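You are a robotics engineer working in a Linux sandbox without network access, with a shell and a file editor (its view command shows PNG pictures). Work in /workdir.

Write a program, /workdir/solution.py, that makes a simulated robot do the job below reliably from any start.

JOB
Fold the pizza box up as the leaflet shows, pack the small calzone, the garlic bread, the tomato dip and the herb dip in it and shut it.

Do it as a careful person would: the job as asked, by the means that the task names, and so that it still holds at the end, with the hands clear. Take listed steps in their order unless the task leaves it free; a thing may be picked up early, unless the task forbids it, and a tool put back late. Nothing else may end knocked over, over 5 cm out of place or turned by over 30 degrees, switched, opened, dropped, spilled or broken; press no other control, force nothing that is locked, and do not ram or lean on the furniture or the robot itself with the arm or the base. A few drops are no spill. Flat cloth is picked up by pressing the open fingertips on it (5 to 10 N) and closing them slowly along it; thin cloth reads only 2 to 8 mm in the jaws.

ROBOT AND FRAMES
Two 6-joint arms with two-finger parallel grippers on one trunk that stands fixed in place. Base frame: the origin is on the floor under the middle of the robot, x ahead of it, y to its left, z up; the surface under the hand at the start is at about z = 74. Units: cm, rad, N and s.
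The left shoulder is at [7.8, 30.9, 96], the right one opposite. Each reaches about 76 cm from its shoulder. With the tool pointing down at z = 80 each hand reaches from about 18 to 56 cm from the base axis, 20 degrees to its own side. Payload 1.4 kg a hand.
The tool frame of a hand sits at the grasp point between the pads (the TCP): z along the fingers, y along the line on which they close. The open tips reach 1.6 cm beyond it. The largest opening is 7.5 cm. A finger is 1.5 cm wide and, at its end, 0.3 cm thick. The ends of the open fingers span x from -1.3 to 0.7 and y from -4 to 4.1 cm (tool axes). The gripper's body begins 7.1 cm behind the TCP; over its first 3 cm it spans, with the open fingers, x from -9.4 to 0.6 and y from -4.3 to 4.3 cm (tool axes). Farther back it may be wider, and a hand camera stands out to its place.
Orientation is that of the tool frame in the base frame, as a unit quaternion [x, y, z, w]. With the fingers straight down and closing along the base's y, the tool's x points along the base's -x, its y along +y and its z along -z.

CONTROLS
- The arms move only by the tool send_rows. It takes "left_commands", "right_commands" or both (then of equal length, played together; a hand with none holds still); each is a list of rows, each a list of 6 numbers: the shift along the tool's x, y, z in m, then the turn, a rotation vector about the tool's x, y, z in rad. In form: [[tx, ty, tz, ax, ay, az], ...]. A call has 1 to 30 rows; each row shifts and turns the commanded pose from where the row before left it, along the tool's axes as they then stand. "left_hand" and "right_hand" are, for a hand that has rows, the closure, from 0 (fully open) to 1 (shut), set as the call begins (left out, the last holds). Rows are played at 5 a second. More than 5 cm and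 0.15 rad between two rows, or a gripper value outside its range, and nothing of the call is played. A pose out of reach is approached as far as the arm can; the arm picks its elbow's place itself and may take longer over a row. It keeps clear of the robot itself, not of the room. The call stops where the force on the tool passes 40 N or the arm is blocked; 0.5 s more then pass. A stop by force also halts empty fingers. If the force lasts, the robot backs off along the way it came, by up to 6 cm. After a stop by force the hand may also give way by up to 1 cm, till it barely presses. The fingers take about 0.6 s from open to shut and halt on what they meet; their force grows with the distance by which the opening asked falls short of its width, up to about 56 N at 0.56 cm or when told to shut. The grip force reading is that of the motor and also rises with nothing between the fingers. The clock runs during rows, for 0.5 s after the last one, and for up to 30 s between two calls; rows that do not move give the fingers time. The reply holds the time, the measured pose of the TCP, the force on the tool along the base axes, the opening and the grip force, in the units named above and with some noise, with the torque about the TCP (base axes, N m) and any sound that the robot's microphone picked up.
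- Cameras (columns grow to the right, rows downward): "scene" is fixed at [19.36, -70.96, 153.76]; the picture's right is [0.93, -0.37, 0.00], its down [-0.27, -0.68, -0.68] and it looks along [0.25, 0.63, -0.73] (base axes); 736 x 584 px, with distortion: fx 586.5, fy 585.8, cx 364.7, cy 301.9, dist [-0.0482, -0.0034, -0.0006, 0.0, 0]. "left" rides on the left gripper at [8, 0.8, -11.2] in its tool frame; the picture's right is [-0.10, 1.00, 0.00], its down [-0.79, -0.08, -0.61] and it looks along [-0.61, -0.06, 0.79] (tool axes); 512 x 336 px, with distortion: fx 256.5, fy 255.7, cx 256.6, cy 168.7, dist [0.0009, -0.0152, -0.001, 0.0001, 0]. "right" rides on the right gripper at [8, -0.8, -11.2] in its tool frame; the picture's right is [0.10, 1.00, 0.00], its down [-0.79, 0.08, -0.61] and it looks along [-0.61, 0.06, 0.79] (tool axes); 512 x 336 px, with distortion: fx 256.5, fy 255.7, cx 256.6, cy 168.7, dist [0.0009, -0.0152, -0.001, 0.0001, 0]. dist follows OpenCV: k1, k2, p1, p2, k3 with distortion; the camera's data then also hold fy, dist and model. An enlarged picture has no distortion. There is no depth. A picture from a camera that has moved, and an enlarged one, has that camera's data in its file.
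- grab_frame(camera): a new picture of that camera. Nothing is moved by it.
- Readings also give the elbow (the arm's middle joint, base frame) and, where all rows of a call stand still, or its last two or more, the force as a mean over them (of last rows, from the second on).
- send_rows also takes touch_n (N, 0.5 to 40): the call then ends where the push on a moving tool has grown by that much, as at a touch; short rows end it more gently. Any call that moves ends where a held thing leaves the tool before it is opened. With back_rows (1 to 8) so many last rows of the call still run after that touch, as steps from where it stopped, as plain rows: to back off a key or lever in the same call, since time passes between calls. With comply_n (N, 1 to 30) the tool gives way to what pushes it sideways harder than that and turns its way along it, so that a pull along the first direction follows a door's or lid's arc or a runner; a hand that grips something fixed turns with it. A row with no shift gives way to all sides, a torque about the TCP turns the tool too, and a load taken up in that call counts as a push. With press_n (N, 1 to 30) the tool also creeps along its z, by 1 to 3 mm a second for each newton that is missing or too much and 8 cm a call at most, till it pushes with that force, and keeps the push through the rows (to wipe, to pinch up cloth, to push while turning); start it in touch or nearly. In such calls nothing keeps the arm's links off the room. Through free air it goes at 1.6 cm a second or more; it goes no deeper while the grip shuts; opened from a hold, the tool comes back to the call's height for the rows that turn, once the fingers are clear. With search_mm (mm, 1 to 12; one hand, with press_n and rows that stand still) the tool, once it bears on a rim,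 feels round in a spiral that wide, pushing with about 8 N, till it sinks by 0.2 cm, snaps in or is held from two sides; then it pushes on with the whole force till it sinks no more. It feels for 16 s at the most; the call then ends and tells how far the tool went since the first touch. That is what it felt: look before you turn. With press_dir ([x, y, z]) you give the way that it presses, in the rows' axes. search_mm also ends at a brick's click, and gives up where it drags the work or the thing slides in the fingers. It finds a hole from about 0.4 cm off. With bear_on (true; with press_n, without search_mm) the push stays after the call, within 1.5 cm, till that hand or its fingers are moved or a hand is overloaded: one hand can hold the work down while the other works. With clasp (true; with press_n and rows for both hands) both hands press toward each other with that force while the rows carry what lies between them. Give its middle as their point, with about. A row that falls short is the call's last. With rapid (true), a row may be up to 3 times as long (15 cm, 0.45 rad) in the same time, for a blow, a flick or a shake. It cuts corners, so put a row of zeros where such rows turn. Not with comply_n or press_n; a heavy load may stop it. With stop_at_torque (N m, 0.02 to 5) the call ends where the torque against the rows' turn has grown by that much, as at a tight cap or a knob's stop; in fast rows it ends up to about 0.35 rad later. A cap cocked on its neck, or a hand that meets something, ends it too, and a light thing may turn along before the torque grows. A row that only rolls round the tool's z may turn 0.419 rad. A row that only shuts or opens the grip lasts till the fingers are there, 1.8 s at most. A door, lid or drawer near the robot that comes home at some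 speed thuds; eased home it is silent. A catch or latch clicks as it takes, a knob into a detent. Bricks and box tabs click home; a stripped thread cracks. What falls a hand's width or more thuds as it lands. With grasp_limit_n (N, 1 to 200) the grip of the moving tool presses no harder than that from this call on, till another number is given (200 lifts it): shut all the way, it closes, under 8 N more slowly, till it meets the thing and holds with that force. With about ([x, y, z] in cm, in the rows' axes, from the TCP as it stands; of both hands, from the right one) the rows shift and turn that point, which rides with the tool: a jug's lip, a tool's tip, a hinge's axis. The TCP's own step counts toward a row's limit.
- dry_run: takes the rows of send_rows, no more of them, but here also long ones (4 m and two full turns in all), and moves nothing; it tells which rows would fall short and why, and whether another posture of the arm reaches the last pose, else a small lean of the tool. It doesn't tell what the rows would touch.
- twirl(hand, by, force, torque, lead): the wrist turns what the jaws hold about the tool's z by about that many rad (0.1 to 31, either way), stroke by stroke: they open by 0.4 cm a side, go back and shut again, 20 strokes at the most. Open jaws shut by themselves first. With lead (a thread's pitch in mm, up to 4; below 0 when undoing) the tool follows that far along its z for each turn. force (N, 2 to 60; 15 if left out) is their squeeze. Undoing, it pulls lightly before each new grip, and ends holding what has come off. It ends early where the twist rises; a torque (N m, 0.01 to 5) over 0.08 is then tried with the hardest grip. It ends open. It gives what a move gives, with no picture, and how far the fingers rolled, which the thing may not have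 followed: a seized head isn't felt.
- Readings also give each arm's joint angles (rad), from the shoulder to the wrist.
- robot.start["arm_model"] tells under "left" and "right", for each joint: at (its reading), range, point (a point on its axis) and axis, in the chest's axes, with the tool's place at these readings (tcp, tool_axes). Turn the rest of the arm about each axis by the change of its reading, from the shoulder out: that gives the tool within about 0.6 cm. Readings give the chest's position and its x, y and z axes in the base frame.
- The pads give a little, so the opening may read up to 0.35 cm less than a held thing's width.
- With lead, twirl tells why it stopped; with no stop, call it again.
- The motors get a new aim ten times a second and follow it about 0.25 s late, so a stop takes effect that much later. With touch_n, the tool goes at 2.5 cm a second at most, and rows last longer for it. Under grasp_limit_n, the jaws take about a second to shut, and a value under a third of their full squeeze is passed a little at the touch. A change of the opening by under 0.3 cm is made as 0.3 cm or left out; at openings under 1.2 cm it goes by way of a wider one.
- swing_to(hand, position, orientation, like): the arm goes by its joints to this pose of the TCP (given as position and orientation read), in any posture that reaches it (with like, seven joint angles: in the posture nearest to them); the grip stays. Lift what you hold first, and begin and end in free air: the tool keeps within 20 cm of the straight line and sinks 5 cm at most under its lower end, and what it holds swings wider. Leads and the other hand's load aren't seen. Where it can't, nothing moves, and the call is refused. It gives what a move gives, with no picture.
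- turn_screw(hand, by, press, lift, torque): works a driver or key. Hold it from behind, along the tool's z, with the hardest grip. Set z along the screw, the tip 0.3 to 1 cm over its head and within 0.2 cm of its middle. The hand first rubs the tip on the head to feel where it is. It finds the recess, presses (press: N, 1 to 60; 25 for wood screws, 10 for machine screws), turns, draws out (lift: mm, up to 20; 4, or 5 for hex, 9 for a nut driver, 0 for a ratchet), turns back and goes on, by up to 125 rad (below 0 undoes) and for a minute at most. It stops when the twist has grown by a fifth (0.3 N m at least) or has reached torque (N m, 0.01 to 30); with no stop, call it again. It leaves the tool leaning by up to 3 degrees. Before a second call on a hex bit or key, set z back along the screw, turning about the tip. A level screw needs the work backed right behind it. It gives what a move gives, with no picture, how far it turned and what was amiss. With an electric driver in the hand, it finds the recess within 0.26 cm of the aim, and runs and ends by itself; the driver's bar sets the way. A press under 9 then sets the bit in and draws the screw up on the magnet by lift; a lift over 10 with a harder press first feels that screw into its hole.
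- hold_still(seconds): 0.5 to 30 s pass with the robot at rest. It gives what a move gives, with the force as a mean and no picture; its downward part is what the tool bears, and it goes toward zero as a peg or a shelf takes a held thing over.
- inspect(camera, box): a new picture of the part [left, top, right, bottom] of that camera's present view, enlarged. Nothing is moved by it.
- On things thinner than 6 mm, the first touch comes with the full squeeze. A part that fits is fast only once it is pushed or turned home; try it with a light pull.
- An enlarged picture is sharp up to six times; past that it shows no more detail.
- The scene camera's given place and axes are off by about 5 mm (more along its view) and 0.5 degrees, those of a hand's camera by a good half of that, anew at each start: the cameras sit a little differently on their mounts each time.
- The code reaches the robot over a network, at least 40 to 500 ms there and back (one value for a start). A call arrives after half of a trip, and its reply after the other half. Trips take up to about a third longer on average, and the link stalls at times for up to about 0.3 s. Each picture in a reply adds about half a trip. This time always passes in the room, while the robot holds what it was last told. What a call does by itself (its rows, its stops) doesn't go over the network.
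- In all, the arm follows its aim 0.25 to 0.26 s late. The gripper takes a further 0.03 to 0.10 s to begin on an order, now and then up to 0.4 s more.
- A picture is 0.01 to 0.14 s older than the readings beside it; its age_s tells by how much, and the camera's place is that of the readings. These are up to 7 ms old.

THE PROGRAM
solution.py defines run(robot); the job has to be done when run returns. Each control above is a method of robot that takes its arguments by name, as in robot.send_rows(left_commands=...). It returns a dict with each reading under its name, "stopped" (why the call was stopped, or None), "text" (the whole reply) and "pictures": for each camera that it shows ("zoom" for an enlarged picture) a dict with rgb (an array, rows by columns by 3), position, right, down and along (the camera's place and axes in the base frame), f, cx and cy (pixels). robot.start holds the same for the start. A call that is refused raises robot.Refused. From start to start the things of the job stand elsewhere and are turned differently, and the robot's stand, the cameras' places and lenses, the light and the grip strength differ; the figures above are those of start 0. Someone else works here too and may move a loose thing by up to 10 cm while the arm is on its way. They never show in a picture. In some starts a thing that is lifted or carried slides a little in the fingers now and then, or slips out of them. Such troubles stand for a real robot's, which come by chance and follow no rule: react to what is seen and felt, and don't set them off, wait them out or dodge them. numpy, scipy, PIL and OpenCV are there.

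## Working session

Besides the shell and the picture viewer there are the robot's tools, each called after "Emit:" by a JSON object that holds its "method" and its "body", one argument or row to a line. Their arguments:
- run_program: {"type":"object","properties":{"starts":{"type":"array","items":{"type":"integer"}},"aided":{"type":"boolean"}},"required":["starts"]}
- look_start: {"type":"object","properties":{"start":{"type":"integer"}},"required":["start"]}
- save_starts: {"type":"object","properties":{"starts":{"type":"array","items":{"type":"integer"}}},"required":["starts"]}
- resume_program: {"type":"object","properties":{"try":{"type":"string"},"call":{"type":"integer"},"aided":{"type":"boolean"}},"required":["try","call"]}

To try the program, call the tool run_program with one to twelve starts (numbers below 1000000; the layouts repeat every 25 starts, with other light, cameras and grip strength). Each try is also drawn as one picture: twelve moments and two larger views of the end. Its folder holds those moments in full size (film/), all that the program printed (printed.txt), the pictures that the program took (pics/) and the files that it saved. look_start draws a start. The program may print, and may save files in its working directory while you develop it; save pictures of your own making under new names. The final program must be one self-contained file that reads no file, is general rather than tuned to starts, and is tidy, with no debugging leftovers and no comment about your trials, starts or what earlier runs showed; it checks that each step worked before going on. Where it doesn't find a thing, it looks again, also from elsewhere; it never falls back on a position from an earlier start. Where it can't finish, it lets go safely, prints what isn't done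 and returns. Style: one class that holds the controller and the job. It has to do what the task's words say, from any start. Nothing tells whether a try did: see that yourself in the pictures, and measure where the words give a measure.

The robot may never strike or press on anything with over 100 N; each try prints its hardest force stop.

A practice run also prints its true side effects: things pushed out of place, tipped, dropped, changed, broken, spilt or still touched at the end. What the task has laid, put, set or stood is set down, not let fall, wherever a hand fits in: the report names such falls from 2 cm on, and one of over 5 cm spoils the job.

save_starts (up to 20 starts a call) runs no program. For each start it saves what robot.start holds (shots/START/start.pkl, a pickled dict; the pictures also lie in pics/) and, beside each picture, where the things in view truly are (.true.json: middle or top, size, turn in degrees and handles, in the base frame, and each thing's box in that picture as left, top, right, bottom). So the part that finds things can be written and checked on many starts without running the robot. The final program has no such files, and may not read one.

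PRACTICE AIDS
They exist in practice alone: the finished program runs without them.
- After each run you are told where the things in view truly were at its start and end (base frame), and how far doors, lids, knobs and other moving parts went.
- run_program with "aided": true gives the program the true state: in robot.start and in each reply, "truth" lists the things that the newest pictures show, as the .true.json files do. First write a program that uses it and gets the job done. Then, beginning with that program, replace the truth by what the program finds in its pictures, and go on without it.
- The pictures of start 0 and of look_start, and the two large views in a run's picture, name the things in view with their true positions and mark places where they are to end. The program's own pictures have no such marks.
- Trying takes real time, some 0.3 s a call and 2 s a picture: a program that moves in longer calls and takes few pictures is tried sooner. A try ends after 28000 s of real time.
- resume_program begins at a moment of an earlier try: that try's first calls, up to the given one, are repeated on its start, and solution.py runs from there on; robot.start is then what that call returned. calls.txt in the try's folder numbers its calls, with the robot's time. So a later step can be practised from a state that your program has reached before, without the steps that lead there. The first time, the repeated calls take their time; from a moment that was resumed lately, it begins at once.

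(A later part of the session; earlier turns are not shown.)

```bash
cd /workdir && cat src/d_looking.py; cat dev/dev.py
```

```text
    # ------------------------------------------------------------ looking

    def camera_pose(self, hand, q, given):
        arm = self.arms[hand]
        return true_pose(arm, q) @ arm.mount @ np.linalg.inv(read_pose(arm, q)) @ given

    def view(self, camera, around=None):
        """A new picture, enlarged around some points if these are given."""
        if around is None:
            picture = self.call('grab_frame', camera=camera)['pictures'][camera]
        else:
            pixels, size = project(self.cameras[camera], around), vec(*self.cameras[camera].size[::-1])
            part = np.r_[(pixels.min(0) - 20).clip(0, size - 60), (pixels.max(0) + 20).clip(60, size)]
            picture = self.call('inspect', camera=camera, box=part.astype(int).tolist())['pictures']['zoom']
        view = camera_of(picture)
        view.camera, view.given = camera, view.pose
        if camera in HANDS:
            view.q = self.joints(camera)
            view.pose = self.camera_pose(camera, view.q, view.given)[0]
            view.doubt = np.repeat([.08, .004], 3) * (1 + np.linalg.norm(self.arms[camera].force) / 3)
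        else:
            view.pose = self.scene_flaw @ view.given
            view.doubt = np.repeat([.15, .0005], 3)
        view.tones = tones_of(picture) - self.casts[camera]
        view.open = open_parts(view, [self.body(hand) for hand in HANDS])
        return view

    def state(self):
        return np.r_[self.box[:2, 3], yaw_of(self.box), list(self.folds.values())]

    def lid_angle(self):
        return self.folds['back'] + self.folds['lid']

    def corners(self, names=PANELS, box=None, **folds):
        poses = panel_poses(self.box if box is None else box, {**self.folds, **folds})
        return np.vstack([apply(poses[name], PANELS[name].corners) for name in names])

    def vantages(self, hand, targets, distances, count):
        """Rated poses from which the hand's camera faces one of the targets."""
        def draw():
            pose = turn(UP, self.random.uniform(0, 360)) @ finger_pose(0, *self.random.uniform((-45, -40), (45, 50)))
            sighted = apply(pose, EYE + self.random.uniform(*distances) * SIGHT)
            return option([shift(targets[self.random.integers(len(targets))] - sighted) @ pose], OPEN)

        solids = [(pose, half + 2) for pose, half in self.solids(['unseen things'])] + self.solids()
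        other, ways = self.claim(OTHER[hand]), []
        for _ in range(12):
            if len(ways) < count:
                ways += [way for way in self.rate(hand, [draw() for _ in range(150)], solids)
                         if way.cost < .3 and crowding(way.body, other) < 0]
        for way in ways:
            way.view = SimpleNamespace(**vars(self.cameras[hand]))
            way.view.pose = way.poses[0] @ self.arms[hand].camera
            way.view.open = open_parts(way.view, [way.body, self.body(OTHER[hand])])
        if not ways:
            raise RuntimeError('the %s hand finds no place to look from' % hand)
        return ways

    def overview(self, turns):
        """Pictures of the table from both hands, turned inward by some angles, and from the scene camera."""
        views = []
        for inward in turns:
            for hand in HANDS:
                rest = shift(0, 0, 8) @ self.rest_pose(hand)
                self.travel(hand, turn(UP, -inward * np.sign(rest[1, 3]), rest[:3, 3]) @ rest, OPEN)
            views += [self.view(camera) for camera in self.cameras]
        return views

    def survey(self):
        """Finds the flat blank and the leaflet, with the cameras as the robot reckons them."""
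        self.things = {'leaflet': block(on_table(0, 0), (55, -80, 0), (99, 80, 30)),
                       'unseen things': block(on_table(0, 0), (0, -99, 0), (99, 99, 4))}
        views = []
        for turns in ((-35, 25), (-5, 50)):
            views += self.overview(turns)
            for camera in self.cameras:
                own = [view for view in views if view.camera == camera]
                tones = np.vstack([from_above(view, GRID[50:90, 40:-40]).reshape(-1, 3) for view in own])
                tones = tones[tones[:, 0] > np.nanmedian(tones[:, 0]) - .3]
                cast = np.float32(np.percentile(tones, 20, axis=0) * (0, 1, 1) - GREY)
                self.casts[camera] += cast
                for view in own:
                    view.tones -= cast
                    view.doubt = np.repeat([1, .045] if camera in HANDS else [.6, .009], 3)
            blank = find_blank(views)
            for view, step in zip(views, blank.cameras):
                view.pose, view.doubt = nudge(view.pose, step), view.doubt / 4
            leaflet = find_leaflet(views)
            if blank.match > .55 and leaflet.match > .4:
                break
        else:
            raise RuntimeError('the flat box and its leaflet are not found')
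        self.box = on_table(*blank.state[:3])
        self.things['leaflet'] = block(on_table(*leaflet.state) @ LEAFLET_LEAN, (-.3, -21.5, -10), (18, 21.5, 30))
        return views

    def telling_poses(self, hand, count):
        """Poses from which pictures of the blank tell most about the arm's flaws."""
        arm = self.arms[hand]
        ways = self.vantages(hand, apply(self.box, np.outer(range(-12, 33, 4), EY)), (22, 38), 70)
        q, cameras = np.vstack([way.q for way in ways]), []
        for shares in np.eye(len(FLAWS) + 1, len(FLAWS)):
            set_flaws(arm, shares)
            cameras.append(true_pose(arm, q) @ arm.mount @ arm.camera)
        gains = []
        for way, slopes in zip(ways, np.stack([difference(cameras[-1], c) for c in cameras[:-1]], -1)):
            edges = in_sight(way.view, box_edges(self.state(), way.view.pose[:3, 3]))
            firmness = edges.camera_slopes.T * edges.weight * edges.bare @ edges.camera_slopes + np.eye(6) / 99
            gains.append(slopes.T @ np.linalg.solve(4 * np.linalg.inv(firmness) + PLAY, slopes))
        known, chosen = np.eye(len(FLAWS)), []
        for _ in range(count):
            k = np.argmax(np.linalg.slogdet(known + gains)[1] - [way.cost / 4 for way in ways])
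            known = known + gains.pop(k)
            chosen.append(ways.pop(k))
        return chosen

    def fit_flaws(self, views):
        """Fits the flaws of both arms and the place of the blank to pictures from the hands."""
        shares = np.zeros(2 * len(FLAWS))
        for doubt in (1, .6, .6):
            state, measured = self.state(), {hand: [] for hand in HANDS}
            for view in views:
                view.pose = self.camera_pose(view.camera, view.q, view.given)[0]
                view.doubt = doubt * np.repeat([1.3, .05], 3)
                fit = align([view], box_edges, state, np.full(len(state), .001), 60)
                if fit.match > .55:
                    weights = np.linalg.inv(np.linalg.cholesky(fit.variance[-6:, -6:] + PLAY))
                    seen = np.linalg.inv(self.box) @ nudge(view.pose, fit.cameras[0])
                    measured[view.camera].append((view.q, view.given, seen, weights))
            if min(map(len, measured.values())) < 8:
                return False

            def misses(guess):
                rows = []
                for hand, own in zip(HANDS, np.split(guess[3:], 2)):
                    set_flaws(self.arms[hand], own)
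                    q, given, seen, weights = map(np.array, zip(*measured[hand]))
                    miss = difference(self.camera_pose(hand, q, given), on_table(*guess[:3]) @ seen)
                    rows.extend(np.einsum('nij,nj->ni', weights, miss))
                return np.concatenate(rows + [guess[3:]])

            best = least_squares(misses, np.r_[state[:3], shares], loss='soft_l1', f_scale=2, ftol=1e-3).x
            left_over = misses(best)[:-len(shares)].reshape(-1, 6)
            self.box, shares = on_table(*best[:3]), best[3:]
            self.P('flaws', best[:3], np.linalg.norm(shares).round(1), np.linalg.norm(left_over, axis=1).round().astype(int))
        return np.mean(np.linalg.norm(left_over, axis=1) < 5) > .85

    def calibrate(self):
        """Learns from pictures of the flat blank where the hands and the cameras really are."""
        for _ in range(2):
            views = self.survey()
            for hand in HANDS:
                ways = self.telling_poses(hand, 10)
                while ways:
                    ways.sort(key=lambda way: -abs(way.q - self.arms[hand].goal).max())
                    with contextlib.suppress(RuntimeError):
                        self.travel(hand, ways.pop().poses[0])
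                        views.append(self.view(hand))
                self.rest(hand)
            if self.fit_flaws([view for view in views if view.camera in HANDS]):
                break
        else:
            raise RuntimeError('the pictures of the flat box do not agree')
        scene = self.view('scene', self.corners())
        scene.doubt = np.repeat([.9, .012], 3)
        fit = align([scene], box_edges, self.state(), np.full(len(self.state()), .001), 60)
        self.scene_flaw = nudge(scene.pose, fit.cameras[0]) @ np.linalg.inv(scene.given)
        self.P('scene', fit.match, fit.cameras[0] * (1, 1, 1, 57, 57, 57))
        self.rear_hand, self.front_hand = self.near, self.far = HANDS if self.box[1, 1] > 0 else HANDS[::-1]
        self.bare_table, self.table_edge = find_table([view for view in views if view.camera in HANDS])

    def look(self, hand, *names):
        """Takes a free hand over the box, and measures where that stands and how it is folded."""
        wanted = np.r_[[True] * 3, np.isin(CREASES, names)]
        spread = np.r_[np.r_[.3, .3, 1, np.full(len(CREASES), 9)][wanted], np.repeat([.08, .004], 3)]

        def merit(way):
            edges = in_sight(way.view, box_edges(self.state(), way.view.pose[:3, 3]))
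            slopes = np.c_[edges.slopes[:, wanted], edges.camera_slopes] * spread
            firmness = slopes.T * edges.weight * (.1 + .3 * edges.bare) @ slopes + np.eye(len(spread))
            left = np.diag(np.linalg.inv(firmness))[:-6]
            return -np.log(left).sum() - way.cost / 2 - abs(way.q - self.arms[hand].goal).max()

        views = []
        for searches, enough in ((1, .56), (15, .5), (80, .4)):
            with contextlib.suppress(RuntimeError):
                ways = self.vantages(hand, [self.corners(names or ['base']).mean(0)], (22 + len(views), 34 + len(views)), 25)
                self.travel(hand, max(ways, key=merit).poses[0], OPEN)
            views = views or [self.view(OTHER[hand]), self.view('scene', self.corners())]
            views.append(self.view(hand))
            fit = track_box(views, self.state(), names, searches)
            self.tracked(fit, names)
            if fit.match > enough:
                self.box = on_table(*fit.state[:3])
                for name, angle in zip(CREASES, fit.state[3:]):
                    if name in names or self.folds[name]:
                        self.folds[name] = angle
                return
        raise RuntimeError('the box does not look as it should')

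    def set_place(self, name, pose):
        size = {**ITEMS, 'board': BOARD}[name].size
        self.places[name], self.things[name] = pose, block(pose, size * (-.5, -.5, 0), size * (.5, .5, 1))

    def side_of(self, name):
        return HANDS[int(self.places[name][1, 3] < 0)]

    def search(self, names, turns=(-35,)):
        """Finds roughly where items lie, anywhere on the table."""
        views = self.overview(turns)
        for name in names:
            _, *place = find_item(views, ITEMS[name], table_grid((self.table_edge, -70), (80, 70), .3))
            self.set_place(name, on_table(*place))
        return views

    def locate(self, name, hand):
        """Finds an item exactly, from close above it; returns that view."""
        for turns in ((-45, 0), (-20, 30), ()):
            around = self.places[name][:3, 3]
            way = min(self.vantages(hand, [around], (24, 34), 30),
                      key=lambda way: way.cost / 2 + 8 * unit(around - way.view.pose[:3, 3])[2])
            self.travel(hand, way.poses[0], OPEN)
            view = self.view(hand)
            place = self.spot(name, view)
            if place is not None:
                self.set_place(name, place)
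                return view
            if turns:
                self.search([name], turns)
        raise RuntimeError('the %s is not found' % name)

    def spot(self, name, view):
        """Where a picture shows an item near its last place: in the box, on the board or on the table."""
        around = self.places[name][:2, 3]
        grid = table_grid(around - 16, around + 16, .16)
        _, *place = find_item([view], ITEMS[name], grid + .5 * UP)
        ring = apply(on_table(*place), oval(*ITEMS[name].size[:2] + 3))
        floor = float(merged(brownness(from_above(view, ring[None]))[0]) > .45)
        if abs(apply(np.linalg.inv(self.box), ring.mean(0))).max() < 10:
            floor = CARD
        score, *place = find_item([view], ITEMS[name], grid + floor * UP)
        self.P('spot', name, '%.2f' % score, vec(*place), floor)
        return shift(0, 0, floor) @ on_table(*place) if score > .4 else None

    def find_board(self, under, views):
        around = self.places[under][:2, 3]
        _, *place = find_item(views, BOARD, table_grid(around - 22, around + 22, .4))
        self.set_place('board', on_table(*place))
        self.P('board', vec(*place))

    def find_things(self):
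        views = self.search(ITEMS)
        self.find_board('calzone', views + [self.locate(name, self.side_of(name)) for name in ITEMS])
        self.things.pop('unseen things', None)

import pickle, base64, time, traceback, zlib
np.set_printoptions(precision=2, suppress=True, linewidth=200)
TRUE_NAME = {'front wall': 'front', 'wall top': 'top', 'inner wall': 'inner', 'back wall': 'back', 'lid flap': 'flap',
             'left lid wing': 'left wing', 'right lid wing': 'right wing', 'small calzone': 'calzone'}
def short(n): return ''.join(w[0] for w in n.split()) if ' ' in n else n[:2]
SENT, VIEWS = [], {}
class Dev(Job):
    def __init__(s, robot):
        s.f = open('log.txt', 'w'); s.pics = []; s.truth = {}; s.marks = {}; s.calls = 0; s.shown = {}; s.done = []; s.gauge = None; s.tt = -1
        if STATE and robot.start['time_s'] > 1:
            states = [pickle.loads(zlib.decompress(base64.b64decode(x))) for x in STATE]
            s.__dict__.update(min(states, key=lambda d: abs(d['reading']['time_s'] - robot.start['time_s']) / 100 + sum(abs(np.subtract(d['reading'][h + '_position'], robot.start[h + '_position'])).sum() for h in HANDS))); s.robot = robot; s.shown = {}
        else:
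            Job.__init__(s, robot); s.keys = set(robot.start); s.absorb(robot.start)
        s.t0 = time.time()
    def P(s, *a): print(*[' '.join(str(o).split()).replace('[ ', '[') for o in a], file=s.f, flush=True)
    def absorb(s, r):
        for t in r.get('truth', []):
            n = t['name'].replace('pizza box ', ''); s.truth[TRUE_NAME.get(n, n)] = dict(t, t=s.calls)
        if 'truth' in r: s.tt = s.calls
    def call(s, control, **a):
        r = Job.call(s, control, **a); s.calls += 1; s.absorb(r)
        if r.get('pictures'): s.pics.append((s.calls, r['pictures'], {k: v for k, v in s.reading.items() if k not in ('pictures', 'truth', 'text')}, dict(s.truth)))
        if control != 'dry_run':
            for k in r:
                if k not in s.keys and not any(w in k for w in ('allow a turn', 'mean force', 'taken', 'times', 'so far', 'stopped in')): s.P('!!', s.calls, k, r[k])
            if r.get('stopped'): s.P('!!', s.calls, r['stopped'][:70])
        elif 'fall short' in r['text']: s.P('!! DRY', r['text'][:300])
        return r
    def mark(s, name):
        s.done.append(name)
        s.marks[name] = pickle.dumps({k: v for k, v in s.__dict__.items() if k not in ('f', 'pics', 'marks', 'robot')})
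        s.P('== %s: call %d, %.0f s, real %.0f' % (name, s.calls, s.reading['time_s'], time.time() - s.t0))
    def note(s, tag, hand=None, pic=False):
        out = [tag]
        if pic and s.truth: s.call('grab_frame', camera=hand); out.append(s.calls)
        if hand:
            B = np.linalg.inv(s.box); p = apply(B @ s.pose(hand), TIP * UP); g = apply(B @ s.goal(hand), TIP * UP)
            out += [hand[0], p.round(1), 'e', (p - g).round(1), 'F', (B[:3, :3] @ s.reading[hand + '_wrist_force']).astype(int), 'w%.2f' % s.reading[hand + '_grip_width']]
        for n, t in s.truth.items():
            if 'now' in t and abs(s.shown.get(n, 0) - t['now']) > 3: out.append('%s=%.0f' % (short(n), t['now'])); s.shown[n] = t['now']
        s.P(' ', *out)
    def tracked(s, fit, names):
        out = ['look', s.calls, '%.2f' % fit.match, fit.state[:3].round(1)]
        VIEWS[s.calls]['look'] = (s.state(), names, fit.state)
        if s.gauge is not None:
            T = s.gauge @ s.true_box(); e = fit.state[:3] - (*T[:2, 3], yaw_of(T)); e[2] = (e[2] + 180) % 360 - 180
            if abs(e / (.35, .35, 1.2)).max() > 1: out += ['ERR', e.round(1)]
        for n, a in zip(CREASES, fit.state[3:]):
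            t = s.truth.get(n); t = t['now'] if t and t['t'] > s.calls - 4 else None
            if n in names or (t is not None and abs(t - a) > 6): out.append('%s=%.0f%s' % (short(n), a, '' if t is None else '(%.0f)' % t))
            if t is not None: s.shown[n] = t
        if names or len(out) > 4 or fit.match < .6: s.P(*out)
    def send(s, aims, **k):
        Job.send(s, aims, **k)
        for h in aims: a = s.arms[h]; SENT.append((s.calls, h, [f.name for f in traceback.extract_stack()[-4:-1]], np.array(aims[h]), a.goal, a.lead, a.trim, a.force, s.joints(h), s.reading[h + '_wrist_force'], s.reading[h + '_grip_width']))
    def travel(s, hand, *a, **k):
        Job.travel(s, hand, *a, **k); e = 1000 * (s.joints(hand) - s.arms[hand].goal)
        if abs(e).max() > 70: s.P('travel miss', hand, e.round())
    def failed(s):
        tb = traceback.format_exc().split('\n'); s.P('FAIL', s.calls, *[l.split(' in ')[-1] + ':' + l.split('line ')[1].split(',')[0] for l in tb if 'File' in l][1:], tb[-2])
        if s.truth: s.call('grab_frame', camera='scene'); s.note('end')
    def stand_clear(s):
        s.failed(); Job.stand_clear(s)
    def true_box(s):
        t = s.truth; c = np.array(t['pizza box']['centre']); now = t['pizza box']['t']
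        L = {'left side': (-9.65, 0), 'right side': (9.65, 0), 'front': (0, -10.18), 'back': (0, 10.17)}
        z = sum(complex(*(np.array(t[n]['pivot']) - c)[:2]) * complex(*v).conjugate() for n, v in L.items() if n in t and t[n]['t'] == now)
        return on_table(c[0], c[1], np.degrees(np.angle(z + 100 * np.exp(1j * np.radians(t['pizza box']['yaw'])))))
    def calibrate(s):
        Job.calibrate(s)
        if s.truth: s.gauge = s.box @ np.linalg.inv(s.true_box())
    def view(s, *a, **k):
        v = Job.view(s, *a, **k); VIEWS[s.calls] = {k: x for k, x in vars(v).items() if k not in ('tones', 'open')}
        VIEWS[s.calls].update(open=np.packbits(v.open), cast=s.casts[v.camera] + np.float32(0)); v.call = s.calls
        return v
def run(robot):
    s = Dev(robot)
    try:
        for what, step, creases in s.steps():
            name = step.args[0].split()[0] if hasattr(step, 'args') else step.__name__
            if name not in s.done:
                if not s.attempt(what, step, creases): break
                s.mark(name)
            if name == LAST: break
    except Exception:
        s.failed(); s.P('CRASH')
    finally:
        for n, o in (('views', VIEWS), ('sent', SENT), ('marks', s.marks), ('pics', s.pics)): pickle.dump(o, open(n + '.pkl', 'wb'))
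```

```bash
cd /workdir && cat src/e_ways.py
```

```text
    # ------------------------------------------------------------ ways of holding and folding

    def hinge(self, name):
        """The frame of a panel's crease, in the frame of the box."""
        return panel_poses(np.eye(4), self.folds)[PANELS[name].parent] @ PANELS[name].hinge

    def tipped(self, name, angle):
        """The move, in the frame of the box, that lifts a panel over the base's opposite edge."""
        hinge = PANELS[name].hinge
        move = turn(hinge[:3, 0], -angle, 10 * hinge[:3, 1])
        lowest = self.corners(box=move)[:, 2].min() - self.corners(box=np.eye(4))[:, 2].min()
        return shift(0, 0, max(0, -lowest)) @ move

    def best_aloft(self, name, options):
        """The rear hand's best option, where the front hand tips the box to lift a panel for it."""
        way = self.best(self.rear_hand, options, PANELS)
        tips = [self.tipped(name, angle) for angle in np.linspace(0, way.lift, 11)]
        way.moves = self.box @ tips @ np.linalg.inv(self.box)
        holding = option(way.moves[::10] @ self.goal(self.front_hand))
        way.cost += self.best(self.front_hand, [holding], PANELS, alone=True, frame=np.eye(4)).cost
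        return way

    @staticmethod
    def press_options(points, height=CARD, width=OPEN, yaws=range(0, 360, 30), most=36):
        """Both fingertips set down on the card."""
        return [option([shift(x, y, height + z + .55 * abs(sin(lean))) @ turn(UP, yaw) @ finger_pose(0, lean=lean)
                        for z in (3, 0)], width, (lean / most) ** 2)
                for (x, y), yaw, lean in itertools.product(points, yaws, np.linspace(-most, most, 7))]

    def hold_way(self, hand, options, newtons, work):
        """The best way to press the base down; work tells what the other hand's task costs beside it."""
        least, best = np.inf, None
        for way in self.rate(hand, options, self.solids(), self.box)[:100]:
            if way.cost < least:
                way.cost += work(claimed(self.arms[hand], way.poses[1], -newtons * UP, way.width))
                least, best = min((least, best), (way.cost, way), key=lambda pair: pair[0])
        if least > 25:
            raise RuntimeError('the %s hand cannot hold the box down' % hand)
        self.P('hold %.1f' % least)
        return best

    def raise_options(self):
        """One finger takes the front end of the blank up by its edge, and the hand closes on it."""
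        hinge, length, gap = self.hinge('front'), 10.22, 5.0
        options = []
        for along, lean, last, roll in itertools.product((-1.5, 1.5), range(-40, 41, 10), (0, 10), (0, 180)):
            low = .55 * abs(sin(lean)) * UP
            outside = vec(along, -length - .6, 0) + low
            way = [outside + 5 * UP, outside] + [polar(along, a, length) + low for a in (0, 14, 27, 40, 62)]
            poses = [finger_pose(p, 15, lean, roll, gap) for p in way]
            poses += [finger_pose(polar(along, 75, 7), 12, lean, roll, gap),
                      finger_pose(polar(along, 90 - last, 3), last, lean, roll, gap - 2),
                      finger_pose(polar(along, 90 - last, 3), last, lean, roll)]
            options.append(option(hinge @ poses, gap, lean ** 2 / 300 + (10 - last) / 10, angle=90 - last))
        return options

    def handle_way(self, height, thickness, angle=90, outward=0):
        """The front hand takes the front wall by its faces, with the fingertips leaning outward."""
        hinge, liked = self.hinge('front') @ shift(0, thickness / 2, 0), -outward * np.sign(self.box[0, 0])
        options = [option([hinge @ finger_pose(polar(0, angle, z), 90 - angle, lean, roll) for z in (7.5, height)],
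                          3.0, (lean - liked) ** 2 / 200)
                   for lean, roll in itertools.product(range(-20, 21, 10), (0, 180))]
        return self.best(self.front_hand, options, FRONT)

    def side_way(self, name):
        """With the blank tipped, a flat side is taken by its faces and turned up."""
        hinge, length, angle = self.hinge(name), PANELS[name].length, self.folds[name]
        lift = 20 if self.near in name else 40
        edge = apply(np.linalg.inv(hinge) @ self.tipped(name, lift) @ hinge, polar(0, angle, length))
        options = []
        for along, tilt, lean, roll in itertools.product((-5, 0, 5), range(10, 41, 10), range(-45, 46, 15), (0, 180)):
            askew = 90 - tilt - angle - lift
            if -10 < askew < 49:
                around = finger_pose(edge + along * EX, tilt, lean, roll, 2.6 * sin(askew) / cos(askew))
                around = shift(0, 3 * sin(tilt), -3 * cos(tilt)) @ around
                held = finger_pose(polar(along, 90 - tilt, length - 2.6), tilt, lean, roll)
                away = shift(0, 0, -4.5 / cos(lean))
                way = [around @ away, around, held, turn(EX, 10 - tilt) @ held, held @ away]
                options.append(option(hinge @ way, 4.0, (askew / 35) ** 2 + (lean / 40) ** 2, lift=lift))
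        return self.best_aloft(name, options)

    def flatten_way(self):
        """Shut fingers lay the front down again."""
        hinge = self.hinge('front')
        way = ((80, 12), (68, 8.3), (45, 8.3), (22, 8.3), (1, 8.3))
        options = [option([hinge @ finger_pose(polar(along, a, r), tilt * (1 - a / 80), lean, roll) for a, r in way],
                          cost=(tilt ** 2 + lean ** 2) / 2000)
                   for along, tilt, lean, roll in itertools.product(
                       (-6, 0, 6), (0, 18), (-20, 0, 20), (0, 180, -30, 30, 150, 210))]
        return self.best(self.front_hand, options, FRONT[:3], alone=True)

    def overbend_way(self, name):
        """A side that stands half up is taken by its faces and turned to its crease's end."""
        hinge = self.hinge(name)
        edge = polar(0, self.folds[name], PANELS[name].length)
        options = []
        for along, lean, roll in itertools.product(vec(0, 3, 6) * hinge[1, 0], range(-40, 41, 10), (0, 180)):
            around = finger_pose(vec(along, .7 * edge[1], 1.2), 0, lean, roll)
            held = finger_pose(vec(along, 0, 2), 0, lean, roll)
            turned = [turn(EX, 90 - a) @ held for a in (90, 118, 146, 118, 85)]
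            way = [shift(0, 0, 5) @ around, around, *turned, shift(0, 0, 5) @ held]
            options.append(option(hinge @ way, 1.0, (lean / 40) ** 2 + along ** 2 / 200))
        return self.best(self.rear_hand, options, [n for n in PANELS if rides_on(n, name)], alone=True)

    def ear_way(self, name):
        """One finger keeps the front wall down, the other sweeps the ear beside it into the box."""
        x, y, _ = self.hinge(name)[:3, 3]
        frame, away = shift(x, y, 0) @ turn(UP, 90 * np.sign(x)), -np.sign(x)
        options = []
        for tilt, lean, roll in itertools.product((0, -8, -16), range(-40, 41, 10), (0, 180)):
            over_box = away * cos(roll) < 0
            overhang = max(0, 47 * over_box - away * lean)
            if overhang < 20:
                lead, low = .55 + 4 * sin(overhang), CARD + .55 * abs(sin(lean))
                way = [((3.3, -2.3, z), OPEN) for z in (6, 0)] + [((3.3, 1.7, 0), 3.5)]
                way += [((3.3 * cos(a), 3.3 * sin(a), .8), OPEN) for a in (40, 65, 90, 115, 136, 90)]
                way += [((1.2, 3.3, 6), OPEN)]
                poses = [finger_pose(vec(away * (x + lead), y, z + low - width * sin(tilt)), tilt, lean, roll, width)
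                         for (x, y, z), width in way]
                cost = (tilt ** 2 + overhang ** 2 / 2) / 200 + lean ** 2 / 2000 + 1.5 * over_box
                options.append(option(frame @ poses, OPEN, cost))
        return self.best(self.front_hand, options, (name, *FRONT[:3]))

    def sweep_options(self, name, angle, heights):
        """Shut fingers lie against the outside of an ear that is folded by an angle."""
        face = self.hinge(name) @ turn(EX, -angle)
        normal, (x, z, radius) = face[:3, 2], FINGER_BALLS.T
        options = []
        for pose in UPRIGHT_FINGERS:
            middles = apply(pose, np.c_[x, .8 * radius * np.sign(pose[:3, 1] @ normal), z])
            ahead = np.where(middles[:, 2] < 5.2, middles @ normal + radius, 0)
            k = ahead.argmax()
            if ahead[k] < 1.7:
                place = apply(face, (0, -3.7, -CARD / 2)) - radius[k] * normal - middles[k]
                options.append(option([shift(*place[:2], z) @ pose for z in heights],
                                      cost=ahead[k] ** 2 / 3 + 2 + 2 * pose[2, 2]))
        return options

    def sweep_stages(self, name, end):
        """Rated poses along the sweep of an ear; at the first two the hand also has to get in and out."""
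        return [self.rate(self.rear_hand, self.sweep_options(name, angle, (0, 5) if k < 2 else (0,)),
                          self.solids([name]), self.box)[:40]
                for k, angle in enumerate(np.linspace(self.folds[name] - 25, end, 6))]

    def sweep_way(self, name, end, alone=False):
        """Shut fingers sweep a back ear into the box."""
        cost, poses = self.best_chain(self.sweep_stages(name, end), self.claim(self.front_hand, alone))
        if cost > 9:
            raise RuntimeError('no hand can get at the ' + name)
        return option(poses, cost=cost, hand=self.rear_hand)

    def back_ears_way(self):
        """The front hand presses the base down where it lets the rear hand sweep the back ears in."""
        sweeps = [self.sweep_stages(name, 115) for name in BACK_EARS if self.folds[name] < 40]
        holds = self.press_options([(0, -5), (0, -7.5)], width=0) if all(map(all, sweeps)) else []
        return self.hold_way(self.front_hand, holds, 15,
                             lambda body: sum(self.best_chain(stages, body)[0] for stages in sweeps))

    def roll_options(self, table):
        """One finger rolls the inner wall over the ears while the other backs the front wall."""
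        hinge = self.hinge('front')
        return [option([hinge @ finger_pose(vec(along, y, z), tilt, lean, roll, -width)
                        for y, z, tilt, width, _, _ in table], table[0][3], lean ** 2 / 300)
                for along, lean, roll in itertools.product((-1.5, 0, 1.5), range(-30, 31, 10), (0, 180))]

    def roll_way(self, table=TUCK, alone=True):
        return self.best(self.front_hand, self.roll_options(table), FRONT, alone)

    def leaning_options(self):
        """With the rolled wall between the fingers, the hand leans till its rail is just over it."""
        hinge = self.hinge('front')
        return [option([hinge @ finger_pose(vec(-along * cos(roll), .85, z), 0, 23 * cos(roll), roll, -1)
                        for z in (2.2, 1.3)], 1.0)
                for along, roll in itertools.product((4.5, 6), (0, 180))]

    def leaning_way(self):
        closing = (np.linalg.inv(self.box) @ self.pose(self.front_hand))[:3, 1]
        options = [way for way in self.leaning_options() if way.poses[0, :3, 1] @ closing > 0]
        return self.best(self.front_hand, options, FRONT)

    def lift_way(self):
        """With the box tipped, the flat lid is taken by its flap and raised."""
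        options = []
        for lift, askew, bent in itertools.product((18, 26), (15, 30), (0, -20)):
            way = ((lift, -5, 0, askew), (0, 30, 6, 10), (0, 52, 15, bent / 2), (0, 75, 25, bent), (0, 40, 6, 0))
            frames = [self.tipped('flap', t) @ flap_crease(b, l) @ turn(EX, 90 - f) for t, b, l, f in way]
            for along, lean, roll in itertools.product((-4, 0, 4), range(-30, 31, 15), (0, 180)):
                poses = frames @ finger_pose(vec(along, 0, .8), 0, lean, roll)
                around, away = poses[0] @ shift(0, -2 * sin(askew) * cos(roll), 0), shift(0, 0, -5.5 / cos(lean))
                options.append(option([around @ away, around, *poses[1:], poses[-1] @ away], 4.0,
                                      (askew / 35) ** 2 + (lean / 40) ** 2 - bent / 100, lift=lift))
        return self.best_aloft('flap', options)

    def wing_way(self, name):
        """A wing is taken from the flap's end and twisted in by the wrist."""
        options = []
        for lift, lean in itertools.product((0, 6, 12, 18, 24), (90, 75, 60)):
            hinge = self.tipped('flap', lift) @ self.hinge(name)
            side = np.sign(hinge[0, 3])
            held, away = finger_pose(vec(3 * side, 0, 2.3), 0, side * lean, 90 + 90 * side), shift(0, 0, -5.5)
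            turned = [turn(EX, 90 - a) @ held for a in (*np.linspace(self.folds[name], 152, 4), 90)]
            options.append(option(hinge @ [turned[0] @ away, *turned, turned[-1] @ away], 1.0,
                                  abs(75 - lean) / 100 + lift / 15, lift=lift))
        return self.best_aloft('flap', options)

    def flap_way(self):
        """The flap is taken by its faces and bent in, and the lid is left standing off the table."""
        back, lid, flap = (self.folds[name] for name in LID[:3])
        options = []
        for askew, low in itertools.product((0, 20), (0, 10, 20)):
            way = ((back, lid, flap + askew), ((back + low) / 2, 0, 60), (low, 0, 112), (low + 10, 0, 65),
                   (40, 4, 60), (25, 2, 60))
            frames = [flap_crease(b, l) @ turn(EX, 90 - f) for b, l, f in way]
            for along, lean, roll in itertools.product((-3, 0, 3), range(-30, 31, 15), (0, 180)):
                poses = frames @ finger_pose(vec(along, 0, 1.7), 0, lean, roll)
                around, away = poses[0] @ shift(0, -2.5 * sin(askew) * cos(roll), 0), shift(0, 0, -4.5 / cos(lean))
                options.append(option([around @ away, around, *poses[1:], poses[-1] @ away], 4.0,
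                                      (askew / 35) ** 2 + (lean / 40) ** 2 + (20 - low) / 100))
        return self.best(self.rear_hand, options, PANELS)

    def swing_way(self):
        """Shut fingers go behind the lid and swing it over; then they open astride its crease."""
        edge, rows = self.hinge('flap')[:3, 3], [row for row in SWING if sum(row[:2]) > self.lid_angle() - 12]
        way = [(*apply(flap_crease(back, lid), (0, y, -.3))[1:], *rest, 0) for back, lid, y, *rest in rows]
        way += [(*row, STRADDLE) for row in ASTRIDE.values()]
        if len(rows) == len(SWING):
            entry = [(edge[1] + ahead, max(edge[2] - 4.5, 2.5)) for ahead in (3, -3.5)]
        else:
            entry = [(way[0][0] + away, way[0][1] + away) for away in (4, 2)]
        way[:0] = [(y, z, way[0][2], 0, 0, way[0][5]) for y, z in entry]
        forces = [self.box[:3, :3] @ (0, y, z) for *_, y, z, _ in way]
        options = [option([finger_pose(vec(0, y, z), -tilt, lean, roll, -width) for y, z, tilt, *_, width in way],
                          way[0][5], lean ** 2 / 1000, forces=forces)
                   for lean, roll in itertools.product(range(-30, 31, 10), (0, 180))]
        return self.best(self.rear_hand, options, LID, alone=True)

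    def brace_way(self):
        """The hand at the front wall leans out of the lid's way, with one fingertip against that wall."""
        hinge = self.hinge('front')
        grasp = np.linalg.inv(self.box @ hinge) @ self.goal(self.front_hand)
        first, roll = -np.degrees(np.arcsin(grasp[0, 2])), 180 * (grasp[1, 1] < 0)
        way = ((-.2, 2.6, 5), (-.2, 2.6, 25), (-.2, 2.6, 42), (-.2, 2.6, 56), (-4, 4.6, 54), (-9, 7, 42))
        options = [option([hinge @ finger_pose(vec(grasp[0, 3], y, z), tilt, first + (lean - first) * tilt / 56, roll, 3)
                           for y, z, tilt in way], 3.0, lean ** 2 / 300) for lean in range(-25, 26, 5)]
        return self.best(self.front_hand, options, [*PANELS, *ITEMS], alone=True)

    def cradle_way(self):
        """One finger lies on the lid, the other bends the flap in, and both lead it down."""
        creases = [flap_crease(87, max(lid, min(78, self.lid_angle() - 90))) for lid, _, _ in CRADLE]
        tips = [apply(crease, [polar(0, bent - 3, 2.8), (0, 3.6, -CARD / 2)])
                for crease, (_, bent, _) in [(creases[0], (0, self.folds['flap'], 0)), *zip(creases, CRADLE)]]
        widths = [np.linalg.norm(upper - outer) for outer, upper in tips]
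        tilts = [np.degrees(np.arctan2(*(upper - outer)[:0:-1])) for outer, upper in tips]
        options = []
        for lean, roll in itertools.product(range(-20, 21, 10), (0, 180)):
            poses = [finger_pose(outer, tilt, lean, roll, width) for (outer, _), tilt, width in zip(tips, tilts, widths)]
            options.append(option([poses[0] @ shift(0, 0, -6), *poses], 5.0, lean ** 2 / 200,
                                  widths=widths, creases=self.box @ creases))
        return self.best(self.front_hand, options, [*PANELS, *ITEMS], alone=True)

    # ------------------------------------------------------------ ways of moving the food

    @staticmethod
    def grasp_options(item):
        """The hand comes down around an item: a dip is taken by its middle, the domed food by its foot.

        A makeshift grasp, off the middle or askew, is only good for shifting the food to a handier place.
        """
        grips = itertools.product([0], range(0, 180, 15)) if item.round else itertools.product(
            (-3, -1.5, 0, 1.5, 3), range(-30, 31, 10))
        options = []
        for (along, yaw), tilt, lean, roll in itertools.product(grips, item.tilts, range(-52, 53, 4), (0, 180)):
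            pose, handier = turn(UP, yaw) @ finger_pose(0, tilt, lean, roll), None
            cost = ((tilt - item.tilts[0]) / 8) ** 2 + (lean / 25) ** 2
            if item.round:
                depth = np.interp(abs(lean), (40, 48), (1.3, .5))
                pose = shift(0, 0, 2.4) @ pose @ shift(depth * .6 - .3, 0, depth)
            else:
                lower_corner = np.clip(2.5 * pose[2, 0], -.5, .5)
                pose = shift(along, 0, 3 * abs(sin(tilt))) @ pose @ shift(lower_corner, 0, 0)
                cost += (along / 1.5) ** 2 + (yaw / 10) ** 2
                if along or abs(yaw) > 10:
                    cost, handier = cost + 5, shift(2 * along, 0, 0) @ turn(UP, 1.7 * yaw)
            options.append(option([shift(0, 0, 5) @ pose, pose], OPEN, cost, handier=handier))
        return options

    def drawing_way(self, hand, heading):
        """Shut fingers press on the board beside the food, where it slides without turning."""
        board, options = self.places['board'], []
        across = np.cross(UP, heading) @ board[:3, :2]
        for point in itertools.product(np.linspace(-10, 10, 17), np.linspace(-3.75, 3.75, 7)):
            if all(block_distance(self.things[name], apply(board, (*point, 1.5))) > 1.2 for name in ITEMS):
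                for way in self.press_options([point], BOARD.size[2], 0):
                    way.cost += (across @ point) ** 2 / 6 + 6 / min(BOARD.size[:2] / 2 - np.abs(point))
                    options.append(way)
        return self.best(hand, options, ['board'], frame=board)

    def setting_way(self, name, hand, grasp, target):
        """The hand sets an item down that it has taken at the pose grasp; it may land a little askew."""
        item, options = ITEMS[name], []
        for yaw, lean, tilt in itertools.product(
                range(0, 360, 15 if item.round else 180), range(-24, 25, 6), (-6, 0, 6)):
            askew = spin(np.radians((tilt, lean, 0)), (-.5, 0, .3))
            pose = target @ turn(UP, yaw) @ np.linalg.inv(self.places[name]) @ grasp @ askew
            cost = (lean / 12) ** 2 + (tilt / 5) ** 2 + np.square(difference(grasp, pose)[3:]).sum() / 2
            options.append(option([shift(0, 0, 5) @ pose, pose], item.size[1] + 1.2, cost))
        return self.best(hand, options, [name], frame=np.eye(4))

    def carrying_way(self, name, hand, grasp, end):
        """The lowest way on which the hand takes an item from the pose grasp to above the pose end."""
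        arm, size, shares = self.arms[hand], ITEMS[name].size, np.linspace(0, 1, 25)
        yaw, options = yaw_of(end @ np.linalg.inv(grasp)), []
        step = difference(grasp, turn(UP, -yaw, end[:3, 3]) @ end)
        for around in (yaw, yaw - 360 * np.sign(yaw)):
            straight = [nudge(nudge(grasp, step * share), np.radians(np.r_[0, 0, 0, around * share * UP]))
                        for share in shares]
            for bow, height, rising in itertools.product(
                    range(-21, 22, 7), (2, 5, 7.5, 10, 14, 18, 22), (0, .2, .4, .6)):
                heights = np.interp(shares, (rising - .2, rising, .61, 1), (2, height, height, min(height, 7.5)))
                poses = np.array(straight)
                poses[:, :3, 3] += np.c_[bow * np.sin(np.pi * shares), heights] @ [unit(np.cross(UP, step[:3])), UP]
                options.append(option(poses, size[1], heights.mean() / 3 + abs(bow) / 20))
        a, b, _ = size / 2 - 1.5
        middles = list(itertools.product((-a, 0, a), (-b, b), [1.5]))
        arm.load = np.c_[apply(np.linalg.inv(grasp) @ self.places[name], middles), np.full(6, 1.5)]
        try:
            return self.best(hand, options, [name], frame=np.eye(4))
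        finally:
            arm.load = arm.load[:0]

    def moving_way(self, name, hand, target):
        """The best grasp of an item from which there are ways to carry it and to set it down."""
        for way in self.rate(hand, self.grasp_options(ITEMS[name]), self.solids([name]), self.places[name])[:60]:
            way.target = target if way.handier is None else self.places[name] @ way.handier
            with contextlib.suppress(RuntimeError):
                way.setting = self.setting_way(name, hand, way.poses[1], way.target)
                way.carrying = self.carrying_way(name, hand, way.poses[1], way.setting.poses[1])
                self.P('carry' if way.handier is None else 'carry-shift', name, '%.1f %.1f %.1f' % (way.cost, way.setting.cost, way.carrying.cost), way.carrying.poses[::6, 2, 3] - TABLE)
                return way
        raise RuntimeError('no hand can get at the ' + name)
```

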